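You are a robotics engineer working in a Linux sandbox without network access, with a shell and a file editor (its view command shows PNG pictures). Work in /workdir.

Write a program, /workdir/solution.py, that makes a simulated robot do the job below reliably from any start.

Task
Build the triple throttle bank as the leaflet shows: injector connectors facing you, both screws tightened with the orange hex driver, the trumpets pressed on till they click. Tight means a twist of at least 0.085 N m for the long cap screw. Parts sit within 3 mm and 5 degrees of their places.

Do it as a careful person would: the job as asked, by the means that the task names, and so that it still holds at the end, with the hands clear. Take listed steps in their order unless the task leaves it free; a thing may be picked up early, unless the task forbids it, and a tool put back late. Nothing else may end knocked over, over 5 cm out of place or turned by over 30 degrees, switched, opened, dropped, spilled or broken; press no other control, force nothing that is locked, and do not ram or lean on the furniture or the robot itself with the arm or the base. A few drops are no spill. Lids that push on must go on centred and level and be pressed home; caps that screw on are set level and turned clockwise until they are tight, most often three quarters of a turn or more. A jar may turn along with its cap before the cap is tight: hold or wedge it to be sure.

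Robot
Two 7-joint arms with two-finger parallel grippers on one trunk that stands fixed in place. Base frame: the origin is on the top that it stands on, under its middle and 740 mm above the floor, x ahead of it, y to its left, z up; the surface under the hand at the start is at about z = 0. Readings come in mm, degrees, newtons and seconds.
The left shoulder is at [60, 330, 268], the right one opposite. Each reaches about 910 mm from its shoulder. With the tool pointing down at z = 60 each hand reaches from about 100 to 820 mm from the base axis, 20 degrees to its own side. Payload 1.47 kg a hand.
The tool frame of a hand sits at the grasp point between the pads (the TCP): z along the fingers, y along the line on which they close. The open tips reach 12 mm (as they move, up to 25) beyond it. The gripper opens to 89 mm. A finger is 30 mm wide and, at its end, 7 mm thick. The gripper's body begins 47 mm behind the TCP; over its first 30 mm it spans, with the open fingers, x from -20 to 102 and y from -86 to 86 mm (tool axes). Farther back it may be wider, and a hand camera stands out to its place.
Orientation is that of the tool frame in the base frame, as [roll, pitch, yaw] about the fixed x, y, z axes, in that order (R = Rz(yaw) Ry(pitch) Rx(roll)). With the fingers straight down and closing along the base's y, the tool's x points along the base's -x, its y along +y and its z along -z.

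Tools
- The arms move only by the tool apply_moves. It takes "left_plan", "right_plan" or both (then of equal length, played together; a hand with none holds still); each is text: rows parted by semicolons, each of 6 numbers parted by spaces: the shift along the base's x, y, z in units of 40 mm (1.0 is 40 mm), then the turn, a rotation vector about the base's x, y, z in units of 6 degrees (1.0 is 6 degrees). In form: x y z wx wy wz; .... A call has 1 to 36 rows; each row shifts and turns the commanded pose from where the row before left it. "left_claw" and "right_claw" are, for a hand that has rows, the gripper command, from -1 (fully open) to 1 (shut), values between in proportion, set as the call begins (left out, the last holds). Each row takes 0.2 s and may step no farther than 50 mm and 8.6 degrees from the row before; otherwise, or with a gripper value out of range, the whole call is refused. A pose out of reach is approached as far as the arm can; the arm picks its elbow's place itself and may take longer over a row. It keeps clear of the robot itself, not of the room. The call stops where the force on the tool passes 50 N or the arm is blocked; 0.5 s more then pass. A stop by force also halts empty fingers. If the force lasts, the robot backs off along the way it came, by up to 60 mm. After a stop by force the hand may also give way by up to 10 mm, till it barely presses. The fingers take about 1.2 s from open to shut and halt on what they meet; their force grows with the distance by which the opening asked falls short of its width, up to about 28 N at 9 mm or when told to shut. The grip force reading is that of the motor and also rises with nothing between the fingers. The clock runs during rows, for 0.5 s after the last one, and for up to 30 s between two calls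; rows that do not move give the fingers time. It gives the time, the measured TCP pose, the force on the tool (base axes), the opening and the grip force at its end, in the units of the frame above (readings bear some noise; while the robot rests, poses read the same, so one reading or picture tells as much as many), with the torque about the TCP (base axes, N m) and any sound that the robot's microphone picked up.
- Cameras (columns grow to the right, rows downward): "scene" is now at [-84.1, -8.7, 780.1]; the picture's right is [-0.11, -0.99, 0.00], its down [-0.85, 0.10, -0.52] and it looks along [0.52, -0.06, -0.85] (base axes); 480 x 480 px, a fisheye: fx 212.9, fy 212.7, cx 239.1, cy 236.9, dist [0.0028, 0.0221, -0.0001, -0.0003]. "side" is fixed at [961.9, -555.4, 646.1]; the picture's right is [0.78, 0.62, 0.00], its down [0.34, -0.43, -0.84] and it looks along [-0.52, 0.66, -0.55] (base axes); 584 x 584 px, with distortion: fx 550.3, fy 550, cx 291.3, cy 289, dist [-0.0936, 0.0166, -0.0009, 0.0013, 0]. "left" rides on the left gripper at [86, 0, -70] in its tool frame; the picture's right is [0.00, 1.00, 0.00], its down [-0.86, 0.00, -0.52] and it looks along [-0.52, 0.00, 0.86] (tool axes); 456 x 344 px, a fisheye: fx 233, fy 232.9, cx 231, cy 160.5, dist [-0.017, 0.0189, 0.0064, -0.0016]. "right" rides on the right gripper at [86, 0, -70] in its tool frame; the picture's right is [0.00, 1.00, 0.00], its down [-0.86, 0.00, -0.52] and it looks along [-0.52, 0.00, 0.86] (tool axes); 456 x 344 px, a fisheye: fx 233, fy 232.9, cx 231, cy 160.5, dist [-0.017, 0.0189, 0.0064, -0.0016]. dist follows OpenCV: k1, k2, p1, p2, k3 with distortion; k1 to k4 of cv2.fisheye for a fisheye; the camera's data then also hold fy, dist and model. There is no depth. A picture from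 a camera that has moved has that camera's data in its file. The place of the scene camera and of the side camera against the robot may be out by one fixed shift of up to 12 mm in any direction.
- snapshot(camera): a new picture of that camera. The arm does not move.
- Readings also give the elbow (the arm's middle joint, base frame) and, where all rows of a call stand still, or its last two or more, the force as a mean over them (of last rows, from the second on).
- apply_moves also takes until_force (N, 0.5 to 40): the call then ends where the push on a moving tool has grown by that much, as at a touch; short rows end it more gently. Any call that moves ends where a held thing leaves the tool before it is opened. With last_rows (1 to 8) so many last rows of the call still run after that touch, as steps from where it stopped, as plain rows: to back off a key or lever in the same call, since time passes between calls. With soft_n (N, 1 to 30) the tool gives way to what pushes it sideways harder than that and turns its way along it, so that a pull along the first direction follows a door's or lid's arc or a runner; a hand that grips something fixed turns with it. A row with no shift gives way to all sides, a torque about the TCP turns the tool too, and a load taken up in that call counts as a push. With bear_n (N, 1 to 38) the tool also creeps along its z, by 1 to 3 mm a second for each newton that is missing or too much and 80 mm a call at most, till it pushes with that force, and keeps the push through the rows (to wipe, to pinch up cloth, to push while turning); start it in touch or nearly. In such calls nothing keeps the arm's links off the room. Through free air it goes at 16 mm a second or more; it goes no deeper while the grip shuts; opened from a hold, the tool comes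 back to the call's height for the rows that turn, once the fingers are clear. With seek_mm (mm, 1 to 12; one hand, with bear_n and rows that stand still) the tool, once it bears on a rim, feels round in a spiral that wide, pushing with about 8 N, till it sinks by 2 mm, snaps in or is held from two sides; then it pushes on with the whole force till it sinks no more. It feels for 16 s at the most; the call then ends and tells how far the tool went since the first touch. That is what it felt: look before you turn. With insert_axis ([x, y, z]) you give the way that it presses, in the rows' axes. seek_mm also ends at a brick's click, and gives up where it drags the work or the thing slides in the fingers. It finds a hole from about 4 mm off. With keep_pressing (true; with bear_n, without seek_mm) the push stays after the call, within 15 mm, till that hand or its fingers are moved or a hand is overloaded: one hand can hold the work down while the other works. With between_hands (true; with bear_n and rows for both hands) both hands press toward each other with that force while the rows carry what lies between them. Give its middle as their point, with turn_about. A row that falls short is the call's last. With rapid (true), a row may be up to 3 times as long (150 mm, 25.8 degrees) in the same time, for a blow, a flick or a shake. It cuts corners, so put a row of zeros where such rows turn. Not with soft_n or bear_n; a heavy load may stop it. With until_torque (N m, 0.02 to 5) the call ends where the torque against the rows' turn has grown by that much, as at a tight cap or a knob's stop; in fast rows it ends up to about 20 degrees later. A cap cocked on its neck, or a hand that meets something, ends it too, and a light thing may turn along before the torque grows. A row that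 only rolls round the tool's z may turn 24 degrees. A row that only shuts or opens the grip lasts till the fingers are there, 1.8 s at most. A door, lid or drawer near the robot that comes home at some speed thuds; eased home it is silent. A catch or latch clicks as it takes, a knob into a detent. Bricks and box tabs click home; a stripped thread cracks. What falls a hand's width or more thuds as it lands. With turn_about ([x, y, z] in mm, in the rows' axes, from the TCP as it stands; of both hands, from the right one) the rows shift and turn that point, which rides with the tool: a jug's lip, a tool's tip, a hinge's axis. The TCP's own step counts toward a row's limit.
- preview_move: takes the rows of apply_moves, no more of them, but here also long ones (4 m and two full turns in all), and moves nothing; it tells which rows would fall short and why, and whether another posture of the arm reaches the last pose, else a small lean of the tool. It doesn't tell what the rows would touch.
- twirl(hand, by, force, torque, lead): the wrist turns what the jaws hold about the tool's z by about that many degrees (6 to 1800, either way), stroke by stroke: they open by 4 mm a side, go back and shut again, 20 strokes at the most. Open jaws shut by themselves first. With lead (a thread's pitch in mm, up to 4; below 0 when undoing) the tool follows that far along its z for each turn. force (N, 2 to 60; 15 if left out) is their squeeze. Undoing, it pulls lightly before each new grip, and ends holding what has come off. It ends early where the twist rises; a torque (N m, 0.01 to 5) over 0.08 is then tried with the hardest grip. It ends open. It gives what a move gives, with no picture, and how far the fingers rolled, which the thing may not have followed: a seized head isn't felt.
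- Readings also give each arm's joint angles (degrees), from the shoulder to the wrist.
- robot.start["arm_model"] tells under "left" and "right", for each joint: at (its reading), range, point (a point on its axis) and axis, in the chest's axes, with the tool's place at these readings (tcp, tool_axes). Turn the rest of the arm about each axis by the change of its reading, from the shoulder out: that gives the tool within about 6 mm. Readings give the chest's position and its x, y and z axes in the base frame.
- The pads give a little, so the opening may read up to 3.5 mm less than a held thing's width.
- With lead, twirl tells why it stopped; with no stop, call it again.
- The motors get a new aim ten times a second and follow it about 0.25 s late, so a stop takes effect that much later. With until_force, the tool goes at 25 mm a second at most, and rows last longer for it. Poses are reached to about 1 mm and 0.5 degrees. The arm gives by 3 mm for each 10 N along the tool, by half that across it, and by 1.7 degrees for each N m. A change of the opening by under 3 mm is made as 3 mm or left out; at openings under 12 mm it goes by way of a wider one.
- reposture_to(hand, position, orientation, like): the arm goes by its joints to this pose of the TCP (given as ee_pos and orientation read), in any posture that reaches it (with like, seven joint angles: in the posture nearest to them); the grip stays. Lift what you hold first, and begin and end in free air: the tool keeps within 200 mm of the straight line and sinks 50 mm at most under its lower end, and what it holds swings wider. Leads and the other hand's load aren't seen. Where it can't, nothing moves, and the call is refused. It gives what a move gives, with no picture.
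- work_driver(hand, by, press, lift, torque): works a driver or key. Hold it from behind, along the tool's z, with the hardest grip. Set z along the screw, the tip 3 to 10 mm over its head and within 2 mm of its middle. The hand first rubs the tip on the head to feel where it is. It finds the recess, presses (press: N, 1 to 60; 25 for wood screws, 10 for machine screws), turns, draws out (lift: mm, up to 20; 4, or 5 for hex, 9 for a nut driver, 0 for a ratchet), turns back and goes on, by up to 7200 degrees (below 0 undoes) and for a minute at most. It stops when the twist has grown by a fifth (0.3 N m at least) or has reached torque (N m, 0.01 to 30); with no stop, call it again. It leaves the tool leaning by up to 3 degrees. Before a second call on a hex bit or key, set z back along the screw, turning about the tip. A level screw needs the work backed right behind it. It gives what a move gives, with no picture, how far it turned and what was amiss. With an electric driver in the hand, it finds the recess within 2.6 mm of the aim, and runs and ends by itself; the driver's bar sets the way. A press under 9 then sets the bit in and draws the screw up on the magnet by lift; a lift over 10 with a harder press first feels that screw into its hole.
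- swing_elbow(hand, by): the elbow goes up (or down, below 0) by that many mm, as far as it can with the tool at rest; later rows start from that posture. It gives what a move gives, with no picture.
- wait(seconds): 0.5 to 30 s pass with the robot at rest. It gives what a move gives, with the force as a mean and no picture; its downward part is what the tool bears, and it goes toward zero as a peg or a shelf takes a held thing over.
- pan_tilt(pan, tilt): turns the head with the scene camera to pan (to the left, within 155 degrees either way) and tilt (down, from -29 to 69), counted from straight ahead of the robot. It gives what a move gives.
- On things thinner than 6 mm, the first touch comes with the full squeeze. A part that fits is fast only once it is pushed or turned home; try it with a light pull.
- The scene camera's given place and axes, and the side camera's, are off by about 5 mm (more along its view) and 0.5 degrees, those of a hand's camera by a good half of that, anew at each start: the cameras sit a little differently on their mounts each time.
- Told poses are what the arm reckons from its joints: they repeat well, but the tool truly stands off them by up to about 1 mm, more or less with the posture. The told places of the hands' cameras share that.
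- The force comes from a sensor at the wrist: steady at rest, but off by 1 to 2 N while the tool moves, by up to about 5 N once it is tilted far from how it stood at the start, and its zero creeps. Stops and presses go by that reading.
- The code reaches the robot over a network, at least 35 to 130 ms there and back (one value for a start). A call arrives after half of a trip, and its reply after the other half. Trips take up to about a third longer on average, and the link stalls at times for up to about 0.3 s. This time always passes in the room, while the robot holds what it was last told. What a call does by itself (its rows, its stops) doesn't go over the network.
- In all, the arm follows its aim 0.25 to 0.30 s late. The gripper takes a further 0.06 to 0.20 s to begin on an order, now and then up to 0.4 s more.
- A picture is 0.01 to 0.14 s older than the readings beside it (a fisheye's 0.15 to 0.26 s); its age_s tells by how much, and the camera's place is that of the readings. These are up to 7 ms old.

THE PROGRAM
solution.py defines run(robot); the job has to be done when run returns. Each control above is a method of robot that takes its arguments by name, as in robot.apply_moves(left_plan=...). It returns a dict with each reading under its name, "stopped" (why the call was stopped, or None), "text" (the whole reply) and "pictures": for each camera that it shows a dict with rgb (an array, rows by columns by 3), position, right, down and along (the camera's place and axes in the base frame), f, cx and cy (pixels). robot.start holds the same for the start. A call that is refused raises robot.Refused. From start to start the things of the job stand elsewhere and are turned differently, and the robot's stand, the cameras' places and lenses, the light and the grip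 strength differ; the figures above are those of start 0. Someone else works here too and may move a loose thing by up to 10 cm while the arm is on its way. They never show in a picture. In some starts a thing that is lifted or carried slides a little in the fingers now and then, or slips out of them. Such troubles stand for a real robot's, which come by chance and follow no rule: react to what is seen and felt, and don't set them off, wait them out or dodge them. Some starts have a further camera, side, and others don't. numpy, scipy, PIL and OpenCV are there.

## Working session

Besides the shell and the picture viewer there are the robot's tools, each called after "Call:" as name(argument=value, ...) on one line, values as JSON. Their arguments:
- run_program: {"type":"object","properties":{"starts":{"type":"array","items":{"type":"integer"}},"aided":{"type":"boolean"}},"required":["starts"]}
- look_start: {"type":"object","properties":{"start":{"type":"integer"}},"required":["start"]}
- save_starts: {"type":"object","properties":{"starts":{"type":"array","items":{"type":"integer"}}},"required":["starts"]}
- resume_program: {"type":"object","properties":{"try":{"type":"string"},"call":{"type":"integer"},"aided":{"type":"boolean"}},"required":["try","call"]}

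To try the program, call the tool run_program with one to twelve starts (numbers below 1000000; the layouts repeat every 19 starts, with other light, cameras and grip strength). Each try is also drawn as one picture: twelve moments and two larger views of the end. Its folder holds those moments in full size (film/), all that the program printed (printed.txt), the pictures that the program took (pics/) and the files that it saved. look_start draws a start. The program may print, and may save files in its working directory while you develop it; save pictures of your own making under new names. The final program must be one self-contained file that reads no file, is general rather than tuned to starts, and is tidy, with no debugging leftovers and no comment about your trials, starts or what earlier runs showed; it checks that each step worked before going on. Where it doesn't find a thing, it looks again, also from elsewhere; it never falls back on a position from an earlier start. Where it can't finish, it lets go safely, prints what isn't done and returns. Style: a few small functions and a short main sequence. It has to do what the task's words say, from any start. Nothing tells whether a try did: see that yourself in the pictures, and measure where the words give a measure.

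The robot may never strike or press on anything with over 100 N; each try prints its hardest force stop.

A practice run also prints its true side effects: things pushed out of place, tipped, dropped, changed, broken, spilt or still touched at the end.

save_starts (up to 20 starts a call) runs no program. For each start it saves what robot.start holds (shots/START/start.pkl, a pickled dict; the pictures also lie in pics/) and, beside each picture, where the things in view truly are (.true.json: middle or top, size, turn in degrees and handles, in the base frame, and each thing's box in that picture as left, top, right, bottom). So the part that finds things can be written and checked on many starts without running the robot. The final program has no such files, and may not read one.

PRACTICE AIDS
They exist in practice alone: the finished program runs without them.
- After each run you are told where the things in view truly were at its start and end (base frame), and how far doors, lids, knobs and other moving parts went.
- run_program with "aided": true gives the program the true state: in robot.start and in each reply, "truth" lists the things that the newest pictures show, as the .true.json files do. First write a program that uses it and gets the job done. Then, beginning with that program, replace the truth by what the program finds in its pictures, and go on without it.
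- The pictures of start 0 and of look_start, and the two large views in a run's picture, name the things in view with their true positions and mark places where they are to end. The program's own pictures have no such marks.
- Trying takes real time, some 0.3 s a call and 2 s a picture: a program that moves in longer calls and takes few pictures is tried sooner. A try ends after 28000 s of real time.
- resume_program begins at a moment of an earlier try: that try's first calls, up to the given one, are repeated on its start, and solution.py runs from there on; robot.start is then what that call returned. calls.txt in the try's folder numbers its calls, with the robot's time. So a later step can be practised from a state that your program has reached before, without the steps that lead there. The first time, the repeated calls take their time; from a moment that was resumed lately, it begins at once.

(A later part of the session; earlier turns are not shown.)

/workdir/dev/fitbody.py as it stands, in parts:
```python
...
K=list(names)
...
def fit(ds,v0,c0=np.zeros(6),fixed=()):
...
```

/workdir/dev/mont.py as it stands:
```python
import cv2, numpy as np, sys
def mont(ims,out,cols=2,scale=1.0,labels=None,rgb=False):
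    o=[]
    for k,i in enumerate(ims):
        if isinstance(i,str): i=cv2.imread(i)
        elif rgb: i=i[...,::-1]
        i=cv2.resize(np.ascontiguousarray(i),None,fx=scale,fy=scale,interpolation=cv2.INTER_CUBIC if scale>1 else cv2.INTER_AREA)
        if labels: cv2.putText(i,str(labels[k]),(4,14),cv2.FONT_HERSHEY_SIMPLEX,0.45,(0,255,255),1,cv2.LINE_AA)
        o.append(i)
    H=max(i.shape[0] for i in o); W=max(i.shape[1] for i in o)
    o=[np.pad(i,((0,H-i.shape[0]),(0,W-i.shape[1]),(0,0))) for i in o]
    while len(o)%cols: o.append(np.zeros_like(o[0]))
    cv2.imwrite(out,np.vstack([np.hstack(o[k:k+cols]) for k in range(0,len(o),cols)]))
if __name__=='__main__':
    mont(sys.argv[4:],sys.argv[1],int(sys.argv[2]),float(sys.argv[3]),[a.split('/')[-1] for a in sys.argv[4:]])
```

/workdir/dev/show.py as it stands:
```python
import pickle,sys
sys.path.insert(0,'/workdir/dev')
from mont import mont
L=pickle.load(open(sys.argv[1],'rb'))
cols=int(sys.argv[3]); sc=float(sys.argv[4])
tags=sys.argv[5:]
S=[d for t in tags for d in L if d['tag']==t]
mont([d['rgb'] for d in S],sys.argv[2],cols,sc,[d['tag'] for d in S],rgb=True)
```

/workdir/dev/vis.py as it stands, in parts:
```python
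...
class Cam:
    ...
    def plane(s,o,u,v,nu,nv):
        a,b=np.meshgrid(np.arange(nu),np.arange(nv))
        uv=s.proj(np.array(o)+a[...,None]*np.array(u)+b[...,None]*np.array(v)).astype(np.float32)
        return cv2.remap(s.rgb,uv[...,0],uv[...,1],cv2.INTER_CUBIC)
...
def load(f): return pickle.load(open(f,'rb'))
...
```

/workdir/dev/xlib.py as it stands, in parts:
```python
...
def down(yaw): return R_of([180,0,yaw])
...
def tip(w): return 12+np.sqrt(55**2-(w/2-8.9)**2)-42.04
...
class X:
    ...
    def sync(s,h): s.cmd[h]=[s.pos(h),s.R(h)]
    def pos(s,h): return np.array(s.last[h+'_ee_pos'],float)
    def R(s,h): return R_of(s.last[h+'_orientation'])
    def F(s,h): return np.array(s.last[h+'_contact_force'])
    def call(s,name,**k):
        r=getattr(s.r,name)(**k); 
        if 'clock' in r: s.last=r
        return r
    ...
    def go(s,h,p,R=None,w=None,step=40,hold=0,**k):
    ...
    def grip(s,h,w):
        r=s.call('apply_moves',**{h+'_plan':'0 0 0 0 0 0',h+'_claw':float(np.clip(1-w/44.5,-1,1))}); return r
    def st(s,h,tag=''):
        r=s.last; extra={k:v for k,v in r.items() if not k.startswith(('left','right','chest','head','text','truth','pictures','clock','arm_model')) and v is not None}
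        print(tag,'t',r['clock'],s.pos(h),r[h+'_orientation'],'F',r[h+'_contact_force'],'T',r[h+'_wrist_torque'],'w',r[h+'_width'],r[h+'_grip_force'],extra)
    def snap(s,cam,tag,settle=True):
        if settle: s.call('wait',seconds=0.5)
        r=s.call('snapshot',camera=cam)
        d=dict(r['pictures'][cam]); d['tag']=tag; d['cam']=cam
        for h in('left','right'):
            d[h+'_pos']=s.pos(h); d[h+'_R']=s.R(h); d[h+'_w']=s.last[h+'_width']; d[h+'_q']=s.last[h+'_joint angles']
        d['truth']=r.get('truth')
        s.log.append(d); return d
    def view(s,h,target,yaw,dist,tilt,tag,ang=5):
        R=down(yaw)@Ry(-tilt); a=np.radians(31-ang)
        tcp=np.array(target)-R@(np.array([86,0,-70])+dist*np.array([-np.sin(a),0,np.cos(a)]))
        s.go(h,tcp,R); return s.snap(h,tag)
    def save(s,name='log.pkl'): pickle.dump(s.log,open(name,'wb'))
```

View /workdir/my/a.png

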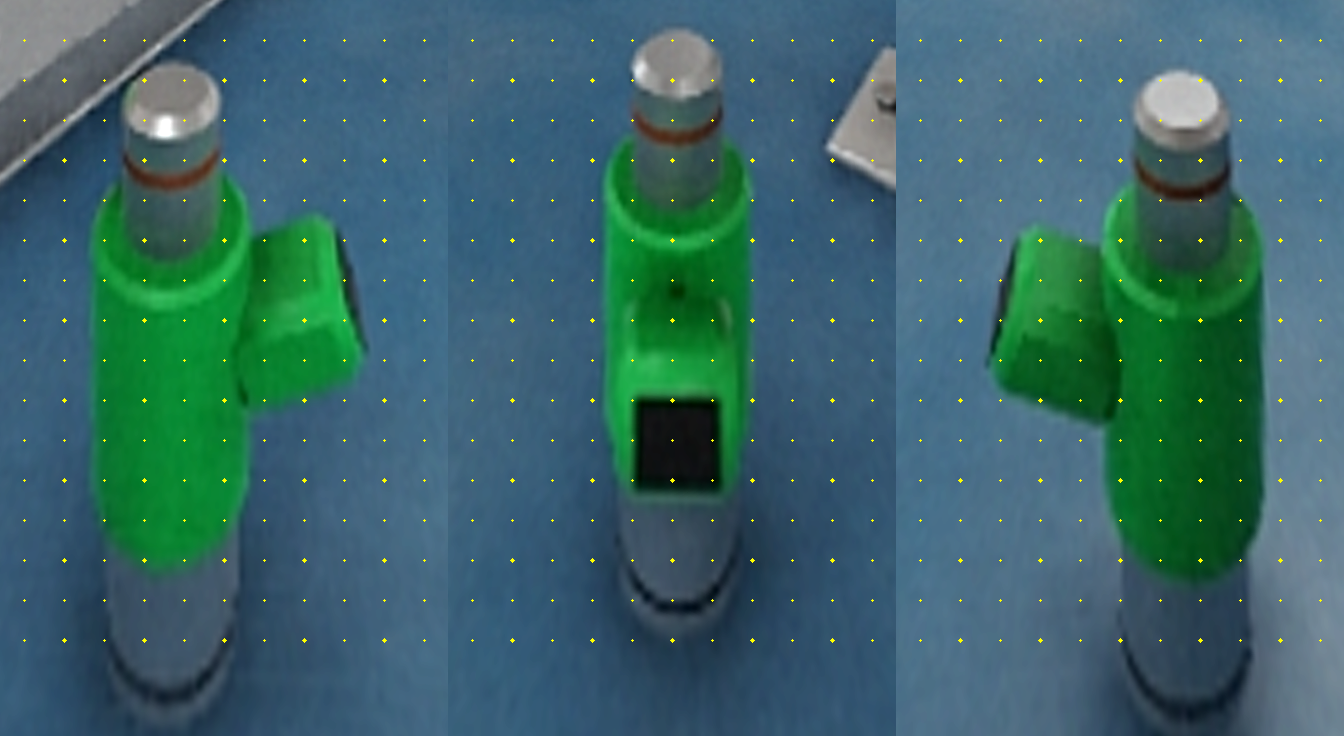

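View /workdir/my/b.png

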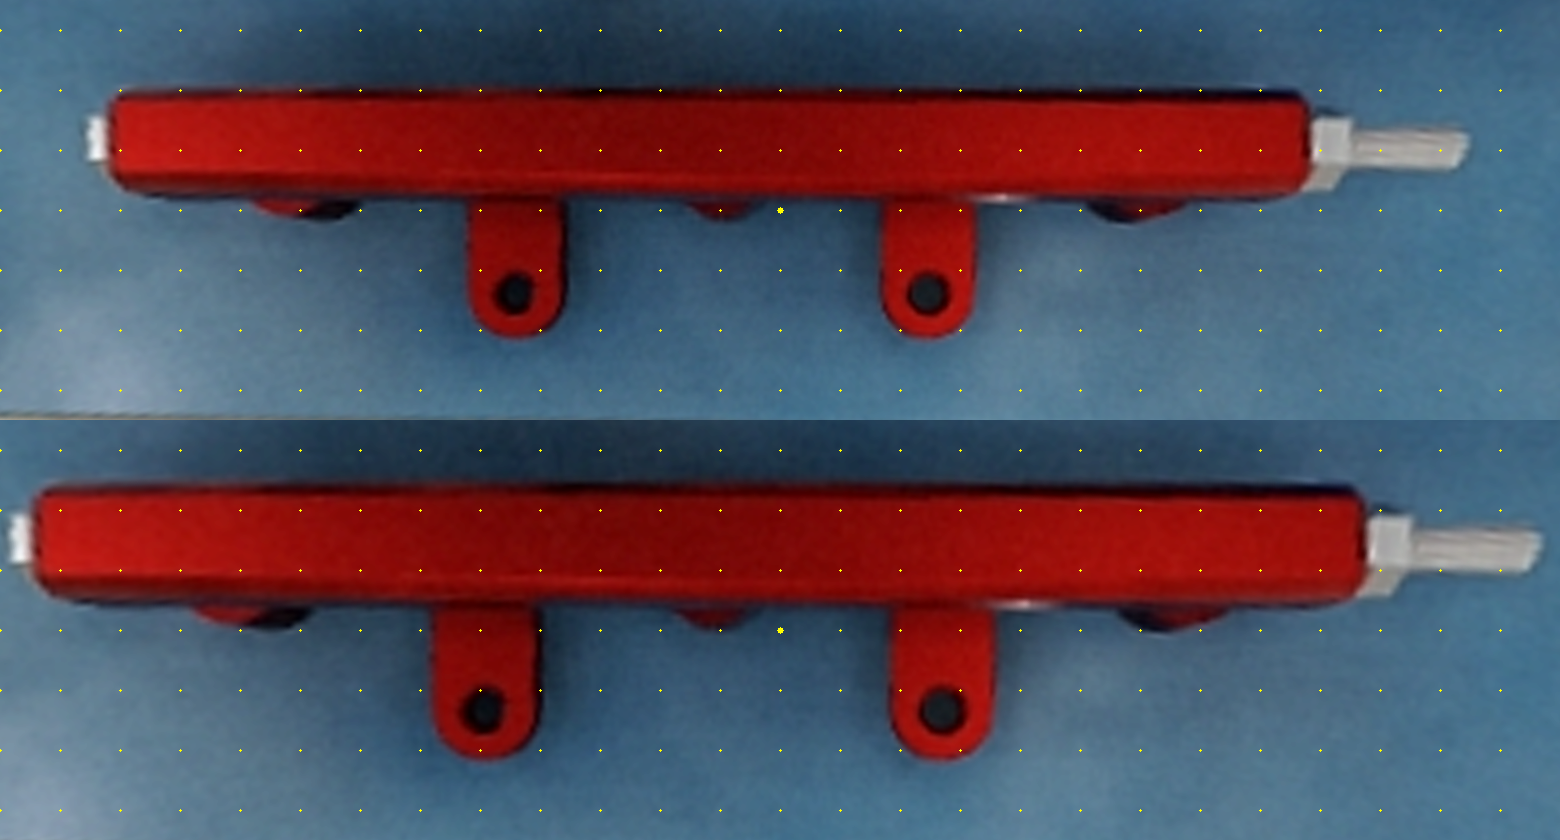

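```bash
cd /workdir
cat > dev/exp.py <<'E'
import sys; sys.path.insert(0,'/workdir/dev')
from xlib import *
import fitbody
def U(a): return np.array([np.cos(np.radians(a)),np.sin(np.radians(a)),0])
def truth(x,name,near=None,cam='side'):
    T=[t for t in x.call('snapshot',camera=cam)['truth'] if t['name']==name]
    if near is not None: T.sort(key=lambda t:np.linalg.norm(np.array(t['centre'][:2])-near[:2]))
    return T
def pt(x,name,near,tag='',cam='side'):
    t=truth(x,name,near,cam)[0]; print('   TRUE',tag,name,t['centre'],t['yaw'],t['tilt'],t['foot_top_z'])
def calib(x,h,y0):
    ds=[]
    x.go(h,[450,y0,250],down(0))
    for yaw in (-70,0,70): ds.append(x.view(h,[450,y0,60],yaw,170,0,f'cal{h}{yaw}',ang=12))
    v0=np.array([450,y0,0,80,49,16.6,44,8.1,25,66,11.6,59,2.85,-50,83.5,20.55,16.7])
    v,_=fitbody.fit(ds,v0,fixed=fitbody.K[3:]); return np.array([v[0],v[1],0]),v[2]
def pick(x,h,p,yaw,ztip,w,wopen,wgrip,hz=190):
    x.go(h,[*x.cmd[h][0][:2],hz]); x.go(h,[p[0],p[1],hz],down(yaw),w=wopen)
    z=ztip+tip(w); x.go(h,[p[0],p[1],z+20]); x.go(h,[p[0],p[1],z],step=10); x.st(h,'down')
    x.grip(h,wgrip); x.st(h,'gripped'); x.go(h,[p[0],p[1],z+20],step=10); x.go(h,[p[0],p[1],hz]); x.st(h,'lifted')
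def steps(x,h,dz,n,tag):
    for i in range(n):
        x.go(h,x.cmd[h][0]-[0,0,dz],hold=2); x.st(h,f'{tag} cmd {x.cmd[h][0][2]:.1f}')
        if abs(x.F(h)[2])>36: break
E
cat > solution.py <<'E'
import sys; sys.path.insert(0,'/workdir/dev')
from exp import *
def run(robot):
    x=X(robot); h='right'; y0=-25
    T=robot.start['truth']
    x.go('left',[450,450,330],down(-90))
    B,byaw=calib(x,h,y0); off=B-[450,y0,0]
    for k,t in enumerate([t for t in T if t['name']=='seat seal']):
        p=np.array(t['centre'])+off; S=B+[0,(k-1)*80,0]
        pick(x,h,p,0,6.5,25,40,(23.5,20,0)[k])
        x.go(h,S+[0,0,190]); z=49+6.5+tip(25)
        x.go(h,S+[0,0,z+10]); x.snap(h,f'seal{k}'); pt(x,'seat seal',S,'hover')
        x.go(h,S+[0,0,z+1]); steps(x,h,2,9,'ins'); pt(x,'seat seal',S,'in')
        x.grip(h,33); x.go(h,S+[0,0,z+20]); x.snap(h,f'seal{k}b'); pt(x,'seat seal',S,'released')
        if k==0:
            x.grip(h,0); x.go(h,S+[0,0,62+tip(0)]); steps(x,h,2,9,'press'); x.go(h,S+[0,0,z+20]); pt(x,'seat seal',S,'pressed')
    x.save()
E
```

```text
(no output)
```

Call:
run_program(starts=[4], aided=true)

```text
start 4: the program ran to its end; ended at 130 s after 108 calls; force stops 0; side effects: none; picture: runs/006_start4/film.png
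truly, at the start (base frame, mm): seat seal middle [599.0, -99.0, 6.0], turned 42.0 degrees; rail injector middle [447.0, -211.0, 34.0], turned 135.0 degrees; seat seal middle [575.0, -480.0, 6.0], turned 2.0 degrees; rail injector middle [333.0, -167.0, 34.0], turned 47.0 degrees; seat seal middle [566.0, -172.0, 6.0], turned -50.0 degrees; rail injector middle [476.0, -459.0, 34.0], turned 70.0 degrees; rail spacer middle [542.0, -32.0, 15.0], turned -157.0 degrees; rail spacer middle [526.0, -317.0, 15.0], turned -35.0 degrees; fuel rail middle [574.0, 114.0, 16.0], turned 88.0 degrees; long cap screw middle [490.0, 203.0, 30.0], turned 90.0 degrees; long cap screw middle [490.0, 247.0, 30.0], turned 90.0 degrees; intake trumpet middle [372.0, 252.0, 23.0], turned -99.0 degrees; intake trumpet middle [563.0, 434.0, 23.0], turned -134.0 degrees; intake trumpet middle [424.0, 331.0, 23.0], turned -167.0 degrees; triple bank leaflet middle [185.0, -23.0, 133.0], turned 88.0 degrees; large hex driver middle [570.0, 325.0, 80.0], turned 90.0 degrees
truly, at the end (base frame, mm): seat seal middle [450.0, -105.0, 51.0], turned 43.0 degrees; rail injector middle [447.0, -211.0, 34.0], turned 135.0 degrees; seat seal middle [450.0, -25.0, 53.0], turned 2.0 degrees; rail injector middle [333.0, -167.0, 34.0], turned 47.0 degrees; seat seal middle [450.0, 55.0, 51.0], turned -48.0 degrees; rail injector middle [476.0, -459.0, 34.0], turned 70.0 degrees; rail spacer middle [542.0, -32.0, 15.0], turned -157.0 degrees; rail spacer middle [526.0, -317.0, 15.0], turned -35.0 degrees; fuel rail middle [574.0, 114.0, 16.0], turned 88.0 degrees; long cap screw middle [490.0, 203.0, 30.0], turned 90.0 degrees; long cap screw middle [490.0, 247.0, 30.0], turned 90.0 degrees; intake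 trumpet middle [372.0, 252.0, 23.0], turned -99.0 degrees; intake trumpet middle [563.0, 434.0, 23.0], turned -134.0 degrees; intake trumpet middle [424.0, 331.0, 23.0], turned -167.0 degrees; triple bank leaflet middle [185.0, -23.0, 133.0], turned 88.0 degrees; large hex driver middle [570.0, 325.0, 80.0], turned 90.0 degrees
 -24.6  73.9] [180.0, 0.0, -0.2] F [-1.7, -1.2, 9.1] T [-0.13, 0.11, 0.01] w 21.6 3.1 {}
off [452.  -24.6  73.8] [449.89 -26.15  65.34]
ins cmd 65.3 t 93.8 [452.  -24.6  73.8] [180.0, 0.0, -0.2] F [-3.3, -2.5, 13.3] T [-0.21, 0.2, 0.01] w 21.6 3.8 {}
off [452.  -24.6  73.8] [449.89 -26.15  63.34]
ins cmd 63.3 t 95.0 [452.  -24.6  73.8] [179.9, 0.0, -0.2] F [-5.4, -4.2, 17.2] T [-0.21, 0.21, 0.02] w 21.6 3.2 {}
   TRUE in seat seal [450.0, -24.0, 53.0] 2.0 2 [47.0, 59.0]
   TRUE released seat seal [450.0, -25.0, 53.0] 2.0 2 [47.0, 59.0]
down t 104.9 [ 567.4 -172.2   32. ] [179.9, 0.1, -0.2] F [0.4, 0.3, 0.2] T [-0.05, 0.06, 0.02] w 40.0 0.1 {}
gripped t 106.3 [ 566.7 -171.9   32.5] [179.9, 0.1, -0.2] F [0.2, 0.0, 0.8] T [0.01, 0.02, 0.01] w 14.0 28.0 {}
lifted t 108.9 [ 566.4 -172.   191.4] [179.9, 0.1, -0.2] F [0.4, 0.5, -0.1] T [-0.07, 0.07, 0.0] w 14.0 27.9 {}
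   TRUE hover seat seal [449.0, 55.0, 65.0] -46.0 0 [59.0, 71.0]
ins cmd 79.3 t 115.8 [450.5  55.   80.7] [179.9, 0.1, -0.2] F [0.5, -0.2, 0.0] T [0.03, 0.08, 0.01] w 14.0 27.6 {}
off [450.7  55.3  80. ] [449.89  53.85  77.34]
ins cmd 77.3 t 117.1 [450.7  55.3  80. ] [179.9, 0.1, -0.2] F [-0.1, -0.4, 2.8] T [-0.05, 0.09, 0.01] w 14.0 28.2 {}
off [450.9  55.4  79.8] [449.89  53.85  75.34]
ins cmd 75.3 t 118.4 [450.9  55.4  79.8] [-180.0, 0.1, -0.2] F [-0.7, -0.4, 5.2] T [-0.02, 0.15, 0.02] w 14.0 28.2 {}
off [452.   55.3  78.3] [449.89  53.85  73.34]
ins cmd 73.3 t 119.6 [452.   55.3  78.3] [-179.9, 0.0, -0.2] F [0.0, 0.0, 5.4] T [-0.01, 0.08, 0.01] w 14.0 27.9 {}
off [452.   55.4  78. ] [449.89  53.85  71.34]
ins cmd 71.3 t 120.9 [452.   55.4  78. ] [-179.9, 0.0, -0.2] F [-1.2, -2.0, 9.9] T [-0.06, 0.14, 0.02] w 14.0 27.7 {}
off [452.   55.8  77.5] [449.89  53.85  69.34]
ins cmd 69.3 t 122.2 [452.   55.8  77.5] [-179.9, 0.0, -0.2] F [-2.0, -2.7, 11.7] T [-0.11, 0.19, 0.0] w 14.0 27.6 {}
off [452.   55.9  77.3] [449.89  53.85  67.34]
ins cmd 67.3 t 123.5 [452.   55.9  77.3] [180.0, 0.0, -0.3] F [-4.0, -4.3, 15.5] T [-0.15, 0.16, 0.02] w 14.0 27.9 {}
off [452.   55.9  77.3] [449.89  53.85  65.34]
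ins cmd 65.3 t 124.7 [452.   55.9  77.3] [180.0, 0.0, -0.3] F [-5.5, -5.9, 19.6] T [-0.22, 0.24, 0.0] w 14.0 28.3 {}
off [452.   55.9  77.3] [449.89  53.85  63.34]
ins cmd 63.3 t 126.0 [452.   55.9  77.3] [180.0, 0.0, -0.3] F [-7.3, -7.5, 23.4] T [-0.26, 0.26, 0.0] w 14.0 27.8 {}
   TRUE in seat seal [450.0, 56.0, 51.0] -46.0 0 [45.0, 57.0]
   TRUE released seat seal [450.0, 55.0, 51.0] -48.0 0 [45.0, 57.0]
```

```bash
cd /workdir; cat runs/006_start4/printed.txt | cut -c1-200 | sed 's/\[-\?1[78][0-9.]*, -\?0\.[0-9], -\?0\.[0-9]\]//' | head -60
```

```text
    calright-70 [-0.   -0.01] 267    calright0 [0.   0.02] 306    calright70 [ 0.01 -0.01] 269
{'x': 449.89, 'y': -26.15, 'yaw': -0.03, 'pitch': 80.0, 'zs': 49.0, 'rs': 16.6, 'zh': 44.0, 'rh': 8.1, 'px': 25.0, 'zp': 66.0, 'rp': 11.6, 'zph': 59.0, 'rph': 2.85, 'bx': -50.0, 'zb': 83.5, 'rbo': 20.
down t 25.9 [599.9 -98.8  31.7]  F [0.6, -0.1, 0.1] T [0.02, 0.08, 0.01] w 40.0 0.0 {}
gripped t 27.6 [599.8 -98.9  31.8]  F [0.4, -0.3, 0.2] T [0.04, 0.04, 0.0] w 23.7 1.8 {}
lifted t 30.1 [599.1 -98.9 191.5]  F [0.1, -0.4, -0.2] T [0.06, 0.03, 0.0] w 23.7 1.3 {}
   TRUE hover seat seal [450.0, -104.0, 65.0] 42.0 0 [59.0, 71.0]
ins cmd 79.3 t 36.5 [ 450.7 -104.7   80.6]  F [0.2, -0.1, 0.3] T [0.0, 0.04, -0.01] w 23.7 0.5 {}
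ins cmd 77.3 t 37.8 [ 450.7 -104.8   79. ]  F [1.2, 0.1, 1.0] T [0.01, 0.07, -0.01] w 23.7 1.9 {}
ins cmd 75.3 t 39.0 [ 450.6 -104.7   76.6]  F [0.0, -0.1, 1.3] T [0.04, 0.03, -0.01] w 23.7 0.8 {}
ins cmd 73.3 t 40.3 [ 451.1 -104.6   74.9]  F [0.4, -0.2, 1.7] T [0.03, 0.05, 0.0] w 23.7 1.4 {}
off [ 451.  -104.7   73.9] [ 449.89 -106.15   71.34]
ins cmd 71.3 t 41.6 [ 451.  -104.7   73.9]  F [-0.1, -0.6, 2.6] T [0.04, 0.05, -0.01] w 23.1 0.8 {}
off [ 451.  -104.7   73.9] [ 449.89 -106.15   69.34]
ins cmd 69.3 t 42.9 [ 451.  -104.7   73.9]  F [-2.4, -1.6, 7.3] T [-0.03, 0.09, 0.0] w 23.1 0.0 {}
off [ 451.  -104.6   73.8] [ 449.89 -106.15   67.34]
ins cmd 67.3 t 44.2 [ 451.  -104.6   73.8]  F [-4.3, -2.8, 11.7] T [-0.06, 0.15, -0.01] w 23.7 1.5 {}
off [ 451.  -104.4   73.8] [ 449.89 -106.15   65.34]
ins cmd 65.3 t 45.4 [ 451.  -104.4   73.8]  F [-6.1, -3.7, 16.1] T [-0.18, 0.2, 0.02] w 24.1 2.5 {}
off [ 451.  -104.3   73.7] [ 449.89 -106.15   63.34]
ins cmd 63.3 t 46.7 [ 451.  -104.3   73.7]  F [-7.8, -4.5, 20.4] T [-0.29, 0.29, 0.01] w 24.1 2.7 {}
   TRUE in seat seal [450.0, -104.0, 54.0] 43.0 1 [47.0, 60.0]
   TRUE released seat seal [450.0, -104.0, 54.0] 43.0 1 [47.0, 60.0]
press cmd 84.2 t 54.8 [ 451.2 -104.8   84.8]  F [0.5, -0.4, -0.1] T [0.07, 0.08, 0.01] w 0.0 20.5 {}
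press cmd 82.2 t 56.1 [ 450.7 -104.5   83.8]  F [1.9, -0.6, 1.7] T [0.0, 0.06, 0.01] w 0.0 20.6 {}
off [ 450.5 -104.4   83.3] [ 449.89 -106.15   80.24]
press cmd 80.2 t 57.4 [ 450.5 -104.4   83.3]  F [-0.1, -1.0, 4.4] T [-0.02, 0.08, 0.0] w 0.0 22.0 {}
off [ 451.  -104.6   82.1] [ 449.89 -106.15   78.24]
press cmd 78.2 t 58.6 [ 451.  -104.6   82.1]  F [-1.0, -2.2, 7.4] T [-0.02, 0.11, 0.03] w 0.0 22.2 {}
off [ 451.1 -104.8   80.6] [ 449.89 -106.15   76.24]
press cmd 76.2 t 59.9 [ 451.1 -104.8   80.6]  F [-1.8, -2.9, 9.5] T [-0.03, 0.12, 0.02] w 0.0 22.0 {}
off [ 451.  -105.    80.2] [ 449.89 -106.15   74.24]
press cmd 74.2 t 61.2 [ 451.  -105.    80.2]  F [-2.8, -3.1, 12.2] T [-0.11, 0.15, 0.0] w 0.0 21.8 {}
off [ 451.2 -104.8   79.9] [ 449.89 -106.15   72.24]
press cmd 72.2 t 62.5 [ 451.2 -104.8   79.9]  F [-5.0, -3.6, 15.6] T [-0.1, 0.2, -0.01] w 0.0 21.6 {}
off [ 451.2 -104.6   78.4] [ 449.89 -106.15   70.24]
press cmd 70.2 t 63.8 [ 451.2 -104.6   78.4]  F [-4.1, -3.6, 14.5] T [-0.13, 0.18, 0.0] w 0.0 22.4 {}
off [ 451.3 -104.4   77.5] [ 449.89 -106.15   68.24]
press cmd 68.2 t 65.0 [ 451.3 -104.4   77.5]  F [-4.9, -4.7, 17.1] T [-0.19, 0.16, 0.01] w 0.0 21.6 {}
   TRUE pressed seat seal [450.0, -105.0, 51.0] 43.0 0 [45.0, 57.0]
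down t 72.9 [ 575.8 -480.1   32.5]  F [0.2, -0.1, -0.2] T [0.0, 0.03, 0.0] w 40.0 0.1 {}
gripped t 74.4 [ 575.7 -479.8   32.4]  F [0.3, 0.2, 0.3] T [-0.01, 0.06, 0.02] w 21.2 3.3 {}
lifted t 76.9 [ 575.4 -479.7  191. ]  F [0.5, 0.1, -0.2] T [0.01, 0.08, 0.02] w 21.2 3.1 {}
   TRUE hover seat seal [450.0, -25.0, 65.0] 2.0 0 [59.0, 71.0]
ins cmd 79.3 t 84.8 [450.7 -25.   80.5]  F [0.4, 0.0, 0.0] T [0.01, 0.06, 0.01] w 21.2 3.5 {}
off [450.9 -24.8  80.1] [449.89 -26.15  77.34]
ins cmd 77.3 t 86.1 [450.9 -24.8  80.1]  F [-0.7, -0.7, 2.9] T [-0.03, 0.06, 0.02] w 21.2 3.4 {}
off [451.5 -24.9  78.6] [449.89 -26.15  75.34]
ins cmd 75.3 t 87.4 [451.5 -24.9  78.6]  F [-1.0, -1.1, 4.0] T [-0.04, 0.05, 0.01] w 21.2 2.4 {}
off [451.9 -24.8  76.9] [449.89 -26.15  73.34]
ins cmd 73.3 t 88.7 [451.9 -24.8  76.9]  F [0.3, 0.0, 4.5] T [-0.02, 0.04, 0.0] w 21.2 3.1 {}
off [451.9 -24.6  75.5] [449.89 -26.15  71.34]
ins cmd 71.3 t 90.0 [451.9 -24.6  75.5]  F [0.4, 0.2, 4.4] T [-0.02, 0.04, 0.01] w 21.2 2.8 {}
off [452.  -24.7  73.9] [449.89 -26.15  69.34]
ins cmd 69.3 t 91.2 [452.  -24.7  73.9]  F [0.1, -0.1, 6.0] T [-0.08, 0.11, 0.02] w 21.2 3.5 {}
off [452.  -24.6  73.9] [449.89 -26.15  67.34]
ins cmd 67.3 t 92.5 [452.  -24.6  73.9]  F [-1.7, -1.2, 9.1] T [-0.13, 0.11, 0.01] w 21.6 3.1 {}
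off [452.  -24.6  73.8] [449.89 -26.15  65.34]
ins cmd 65.3 t 93.8 [452.  -24.6  73.8]  F [-3.3, -2.5, 13.3] T [-0.21, 0.2, 0.01] w 21.6 3.8 {}
off [452.  -24.6  73.8] [449.89 -26.15  63.34]
ins cmd 63.3 t 95.0 [452.  -24.6  73.8]  F [-5.4, -4.2, 17.2] T [-0.21, 0.21, 0.02] w 21.6 3.2 {}
```

```bash
cd /workdir; python3 dev/show.py runs/006_start4/log.pkl my/a.png 2 2 seal0 seal2 seal1b seal2b; python3 - <<'E'
import sys; sys.path.insert(0,'/workdir/dev')
from vis import *
np.set_printoptions(precision=2,suppress=True,linewidth=160)
for f in ('runs/005_start4/log.pkl','runs/005_start17/log.pkl'):
  for d in load(f):
    if d['cam']=='side' or not d['tag'].startswith(('body_','bodyL','bodyt')): continue
    h=d['cam']; c=Cam(d); R=d[h+'_R']
    print(d['tag'],(R.T@(c.p-d[h+'_pos'])).round(2),Rot.from_matrix(R.T@c.M).as_euler('xyz',degrees=True).round(2))
E
```

```text
body_180 [ 86.02  -0.22 -70.45] [-31.19   0.06  90.05]
body_135 [ 85.61  -0.21 -70.05] [-31.18   0.03  90.04]
body_90 [ 85.7    0.12 -70.  ] [-31.1    0.03  90.01]
body_45 [ 86.27   0.55 -69.7 ] [-31.15  -0.03  90.07]
body_0 [ 86.48   0.72 -70.15] [-31.1   -0.04  90.06]
body_-45 [ 86.62   0.2  -69.9 ] [-31.1    0.01  90.01]
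body_-90 [ 86.6   -0.23 -70.1 ] [-31.13   0.01  90.09]
bodyt_55 [ 86.47   0.37 -70.23] [-31.08  -0.05  90.07]
bodyt_-25 [ 86.65   0.57 -70.32] [-31.1   -0.06  90.06]
bodyt_-105 [ 86.19   0.47 -70.11] [-31.11  -0.08  90.06]
bodyL_-180 [ 86.22   0.8  -69.65] [-31.2   -0.05  90.06]
bodyL_-135 [ 85.77   0.5  -69.5 ] [-31.13   0.    90.04]
bodyL_-90 [ 85.5   0.2 -69.6] [-31.13   0.02  90.07]
bodyL_-45 [ 85.77  -0.6  -69.7 ] [-31.12   0.02  90.08]
bodyL_0 [ 86.    -0.74 -69.5 ] [-31.12   0.04  90.02]
bodyL_45 [ 86.76  -0.31 -69.6 ] [-31.16  -0.01  90.02]
bodyL_90 [ 87.1    0.01 -69.6 ] [-31.11  -0.03  90.07]
body_180 [ 86.2  -0.6 -70.2] [-31.17  -0.04  90.04]
body_135 [ 85.75  -0.51 -70.25] [-31.21   0.02  90.04]
body_90 [ 85.94  -0.15 -70.  ] [-31.21   0.    90.  ]
body_45 [ 85.79   0.12 -70.05] [-31.19   0.06  90.08]
body_0 [ 86.16   0.68 -70.1 ] [-31.16   0.03  90.02]
body_-45 [ 86.6    0.18 -70.25] [-31.05  -0.01  90.02]
body_-90 [ 86.52   0.22 -69.95] [-31.14   0.03  90.03]
bodyt_55 [ 86.03   0.62 -70.  ] [-31.15  -0.03  90.02]
bodyt_-25 [ 86.16   0.52 -69.95] [-31.13  -0.01  90.04]
bodyt_-105 [ 86.25   0.92 -70.  ] [-31.13  -0.03  90.03]
bodyL_-180 [ 85.84   0.74 -69.6 ] [-31.13  -0.09  89.99]
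bodyL_-135 [ 85.61   0.04 -69.25] [-31.13  -0.09  90.  ]
bodyL_-90 [ 85.64  -0.2  -69.6 ] [-31.13  -0.01  90.01]
bodyL_-45 [ 86.44  -0.64 -69.6 ] [-31.07   0.06  90.07]
bodyL_0 [ 86.84  -0.38 -69.5 ] [-31.1    0.    90.01]
bodyL_45 [ 86.69  -0.27 -69.8 ] [-31.11   0.04  90.01]
bodyL_90 [ 86.82   0.38 -69.55] [-31.21  -0.02  90.09]
```

View /workdir/my/a.png

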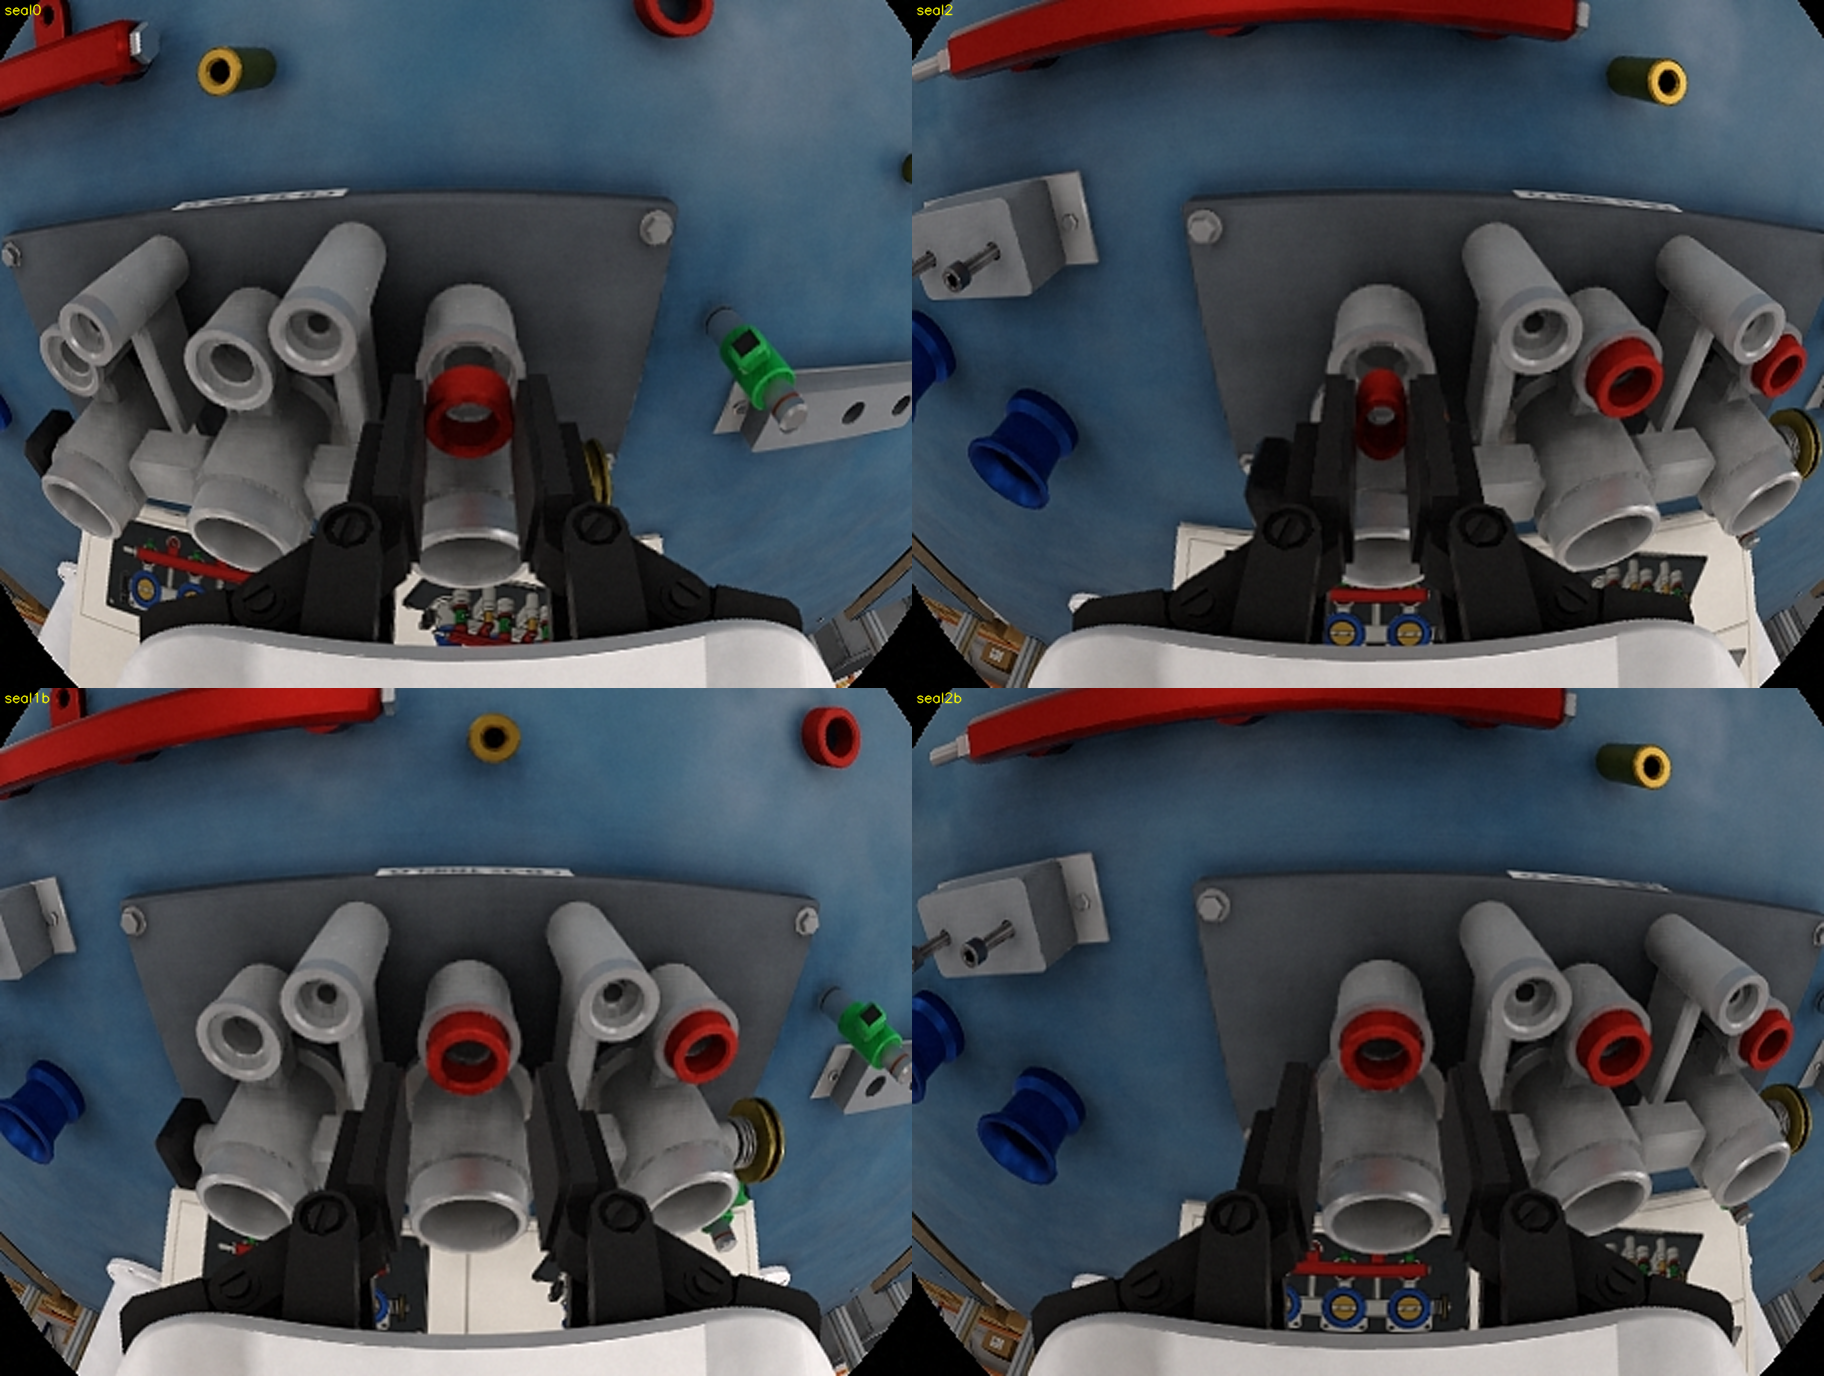

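```bash
cd /workdir
cat > dev/t4.py <<'E'
import sys; sys.path.insert(0,'/workdir/dev')
from vis import *
from mont import mont
D={d['tag']:d for d in load('runs/005_start4/log.pkl')}
ims=[]
for t,ax in (('s-45',0),('s45',1),('sw0',0),('sw25',1)):
    d=D[t]; c=Cam(d); R=d['right_R']; p=d['right_pos']; sc=2.2
    print(t,(R.T@(c.p-p)).round())
    im=c.plane(p-130*R[:,ax]-260*R[:,2],R[:,ax]/sc,R[:,2]/sc,int(260*sc),int(300*sc))
    for i in range(-120,130,20):
        for j in range(-240,40,20): cv2.circle(im,(int((i+130)*sc),int((j+260)*sc)),3 if i==0 and j==0 else 1,(255,0,0),-1)
    ims.append(im)
mont(ims[:2],'my/a.png',2,1,rgb=True)
E
python3 dev/t4.py
cat > solution.py <<'E'
import sys; sys.path.insert(0,'/workdir/dev')
from exp import *
def run(robot):
    x=X(robot); h='right'; y0=-25
    B=np.array([449.9,-26.15,0]); off=B-[450,y0,0]
    x.go(h,[450,55,190])
    T=truth(x,'rail injector')
    def press(n,**k):
        r=x.call('apply_moves',right_plan=';'.join(['0 0 0 0 0 0']*8),bear_n=n,**k); x.st(h,f'bear {n} {k}'); x.sync(h)
    x.grip(h,12); x.go(h,B+[0,0,62+tip(12)]); press(30); press(30); x.go(h,B+[0,0,190]);x.st(h); x.sync(h); pt(x,'seat seal',B)
    for k,t in enumerate(T):
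        yaw=t['yaw']-90; p=np.array(t['centre'])+off-7*U(yaw); S=B+[0,(k-1)*80,0]
        pick(x,h,p,yaw,30,19.5,36,0)
        x.go(h,S+[0,0,190],down(0)); z=57+30+tip(19.5)
        x.go(h,S+[0,0,z+10]); x.snap(h,f'inj{k}'); pt(x,'rail injector',S,'hover')
        x.go(h,S+[0,0,z+1]); 
        if k==0: steps(x,h,3,12,'ins')
        if k==1: press(10); press(10); press(20); press(35)
        if k==2: press(25,seek_mm=3); print(x.last['text'][-300:]); press(35,soft_n=3)
        pt(x,'rail injector',S,'in')
        x.go(h,x.pos(h)); x.st(h,'unload')
        x.grip(h,30); x.go(h,S+[0,0,z+40]); x.snap(h,f'inj{k}b'); pt(x,'rail injector',S,'released')
    for k,t in enumerate(truth(x,'rail spacer')):
        p=np.array(t['centre'])+off; S=B+[25,(k-.5)*80,0]
        pick(x,h,p,0,14,14,30,0)
        x.go(h,S+[0,0,190],down(0)); z=66+14+tip(14)
        x.go(h,S+[0,0,z+10]); x.snap(h,f'sp{k}'); pt(x,'rail spacer',S,'hover')
        x.go(h,S+[0,0,z+1]); 
        if k==0: steps(x,h,2,8,'ins')
        else: press(8); press(20)
        x.go(h,x.pos(h)); x.st(h,'unload')
        x.grip(h,22); x.go(h,S+[0,0,z+40]); x.snap(h,f'sp{k}b'); pt(x,'rail spacer',S,'released')
    x.go(h,S+[0,0,200])
    x.save()
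E
sed -i 's/ and not k: print(.off.,.*$/ and not k and False: pass/' dev/xlib.py; tail -3 runs/006_start4/calls.txt
```

```text
s-45 [ 697.  -44. -635.]
s45 [  46.  699. -634.]
sw0 [ 527.  461. -633.]
sw25 [ 527.  461. -633.]
106 130.0 s wait
107 130.1 s snapshot
108 130.2 s snapshot
```

Call:
resume_program(try="006_start4", call=108, aided=true)

```text
start 4: the program ran to its end; ended at 288 s after 134 calls; force stops 2, the hardest at 50 N; side effects: none; picture: runs/007_start4/film.png
truly, at the start (base frame, mm): seat seal middle [599.0, -99.0, 6.0], turned 42.0 degrees; rail injector middle [447.0, -211.0, 34.0], turned 135.0 degrees; seat seal middle [575.0, -480.0, 6.0], turned 2.0 degrees; rail injector middle [333.0, -167.0, 34.0], turned 47.0 degrees; seat seal middle [566.0, -172.0, 6.0], turned -50.0 degrees; rail injector middle [476.0, -459.0, 34.0], turned 70.0 degrees; rail spacer middle [542.0, -32.0, 15.0], turned -157.0 degrees; rail spacer middle [526.0, -317.0, 15.0], turned -35.0 degrees; fuel rail middle [574.0, 114.0, 16.0], turned 88.0 degrees; long cap screw middle [490.0, 203.0, 30.0], turned 90.0 degrees; long cap screw middle [490.0, 247.0, 30.0], turned 90.0 degrees; intake trumpet middle [372.0, 252.0, 23.0], turned -99.0 degrees; intake trumpet middle [563.0, 434.0, 23.0], turned -134.0 degrees; intake trumpet middle [424.0, 331.0, 23.0], turned -167.0 degrees; triple bank leaflet middle [185.0, -23.0, 133.0], turned 88.0 degrees; large hex driver middle [570.0, 325.0, 80.0], turned 90.0 degrees
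truly, at the end (base frame, mm): seat seal middle [450.0, -105.0, 51.0], turned 43.0 degrees; rail injector middle [457.0, -106.0, 69.0], turned 86.0 degrees; seat seal middle [450.0, -25.0, 51.0], turned 2.0 degrees; rail injector middle [457.0, -24.0, 69.0], turned 90.0 degrees; seat seal middle [450.0, 55.0, 51.0], turned -49.0 degrees; rail injector middle [457.0, 55.0, 69.0], turned 92.0 degrees; rail spacer middle [532.0, -82.0, 7.0], turned -92.0 degrees; rail spacer middle [475.0, 15.0, 75.0], turned -35.0 degrees; fuel rail middle [574.0, 114.0, 16.0], turned 88.0 degrees; long cap screw middle [490.0, 203.0, 30.0], turned 90.0 degrees; long cap screw middle [490.0, 247.0, 30.0], turned 90.0 degrees; intake trumpet middle [372.0, 252.0, 23.0], turned -99.0 degrees; intake trumpet middle [563.0, 434.0, 23.0], turned -134.0 degrees; intake trumpet middle [424.0, 331.0, 23.0], turned -167.0 degrees; large hex driver middle [570.0, 325.0, 80.0], turned 90.0 degrees; triple bank leaflet middle [185.0, -23.0, 133.0], turned 88.0 degrees
r rail spacer [473.0, -73.0, 82.0] -156.0 1 [66.0, 97.0]
ins cmd 103.9 t 249.3 [471.4 -71.7  91. ] [179.9, 0.4, 0.3] F [-4.7, -3.4, 17.4] T [0.12, -0.01, 0.01] w 14.8 27.7 {'stops so far': '2, the hardest at 50 N'}
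ins cmd 101.9 t 250.6 [471.4 -71.7  91. ] [179.9, 0.4, 0.3] F [-6.8, -4.8, 21.6] T [0.12, 0.02, 0.01] w 14.8 27.8 {'stops so far': '2, the hardest at 50 N'}
ins cmd 99.9 t 251.8 [471.4 -71.6  91. ] [179.9, 0.4, 0.3] F [-9.1, -6.2, 25.6] T [0.1, 0.03, 0.01] w 14.8 28.1 {'stops so far': '2, the hardest at 50 N'}
ins cmd 97.9 t 253.2 [471.4 -71.6  91. ] [179.9, 0.4, 0.3] F [-10.9, -7.2, 29.5] T [0.05, 0.08, 0.02] w 14.8 28.4 {'stops so far': '2, the hardest at 50 N'}
ins cmd 95.9 t 254.4 [471.5 -71.6  91. ] [179.9, 0.4, 0.3] F [-13.1, -8.5, 33.7] T [0.02, 0.09, 0.03] w 14.8 27.5 {'stops so far': '2, the hardest at 50 N'}
ins cmd 93.9 t 255.8 [471.5 -71.6  91. ] [179.9, 0.4, 0.3] F [-14.9, -9.9, 37.9] T [0.01, 0.14, 0.03] w 14.8 27.8 {'stops so far': '2, the hardest at 50 N'}
unload t 256.7 [471.4 -71.8  90.9] [-179.6, 0.0, 0.4] F [-8.0, -0.9, 37.3] T [0.07, 0.17, -0.04] w 14.8 27.5 {'stops so far': '2, the hardest at 50 N'}
   TRUE released rail spacer [532.0, -82.0, 7.0] -92.0 90 [-3.0, 17.0]
down t 267.3 [ 521.3 -323.9   24.6] [179.5, 0.6, 0.3] F [-9.4, 0.6, 20.4] T [0.08, -0.04, 0.01] w 30.8 2.8 {'stops so far': '2, the hardest at 50 N'}
gripped t 268.5 [ 522.  -317.8   25.1] [179.8, 0.5, 1.0] F [0.3, -0.3, 0.6] T [0.03, 0.01, -0.01] w 14.4 28.0 {'stopped': 'stopped in row 1 (right hand): the held thing left the tool; the commanded pose is now the measured one', 'stops so far': '2, the hardest at 50 N', 'stopped in row 1 (right hand)': 'the held thing left the tool; the commanded pose is now the measured one'}
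lifted t 271.0 [ 521.5 -318.2  176. ] [179.8, 0.6, 0.9] F [0.2, -0.2, -0.5] T [0.05, 0.05, 0.0] w 14.4 27.9 {'stops so far': '2, the hardest at 50 N'}
   TRUE hover rail spacer [474.0, 14.0, 91.0] -35.0 0 [76.0, 106.0]
bear 8 {} t 279.1 [471.1  14.5  91. ] [179.8, 0.2, 0.9] F [-0.8, -1.2, 6.5] T [-0.03, 0.03, 0.0] w 14.4 27.9 {'stops so far': '2, the hardest at 50 N'}
bear 20 {} t 281.4 [471.1  14.5  90.9] [179.9, 0.2, 0.9] F [-7.3, -6.3, 19.4] T [-0.13, 0.11, -0.02] w 14.4 28.2 {'stops so far': '2, the hardest at 50 N'}
unload t 282.3 [471.1  14.5  90.9] [179.9, 0.2, 0.9] F [-7.5, -6.2, 19.5] T [-0.14, 0.07, -0.03] w 14.4 28.0 {'stops so far': '2, the hardest at 50 N'}
   TRUE released rail spacer [475.0, 15.0, 75.0] -35.0 0 [60.0, 90.0]
```

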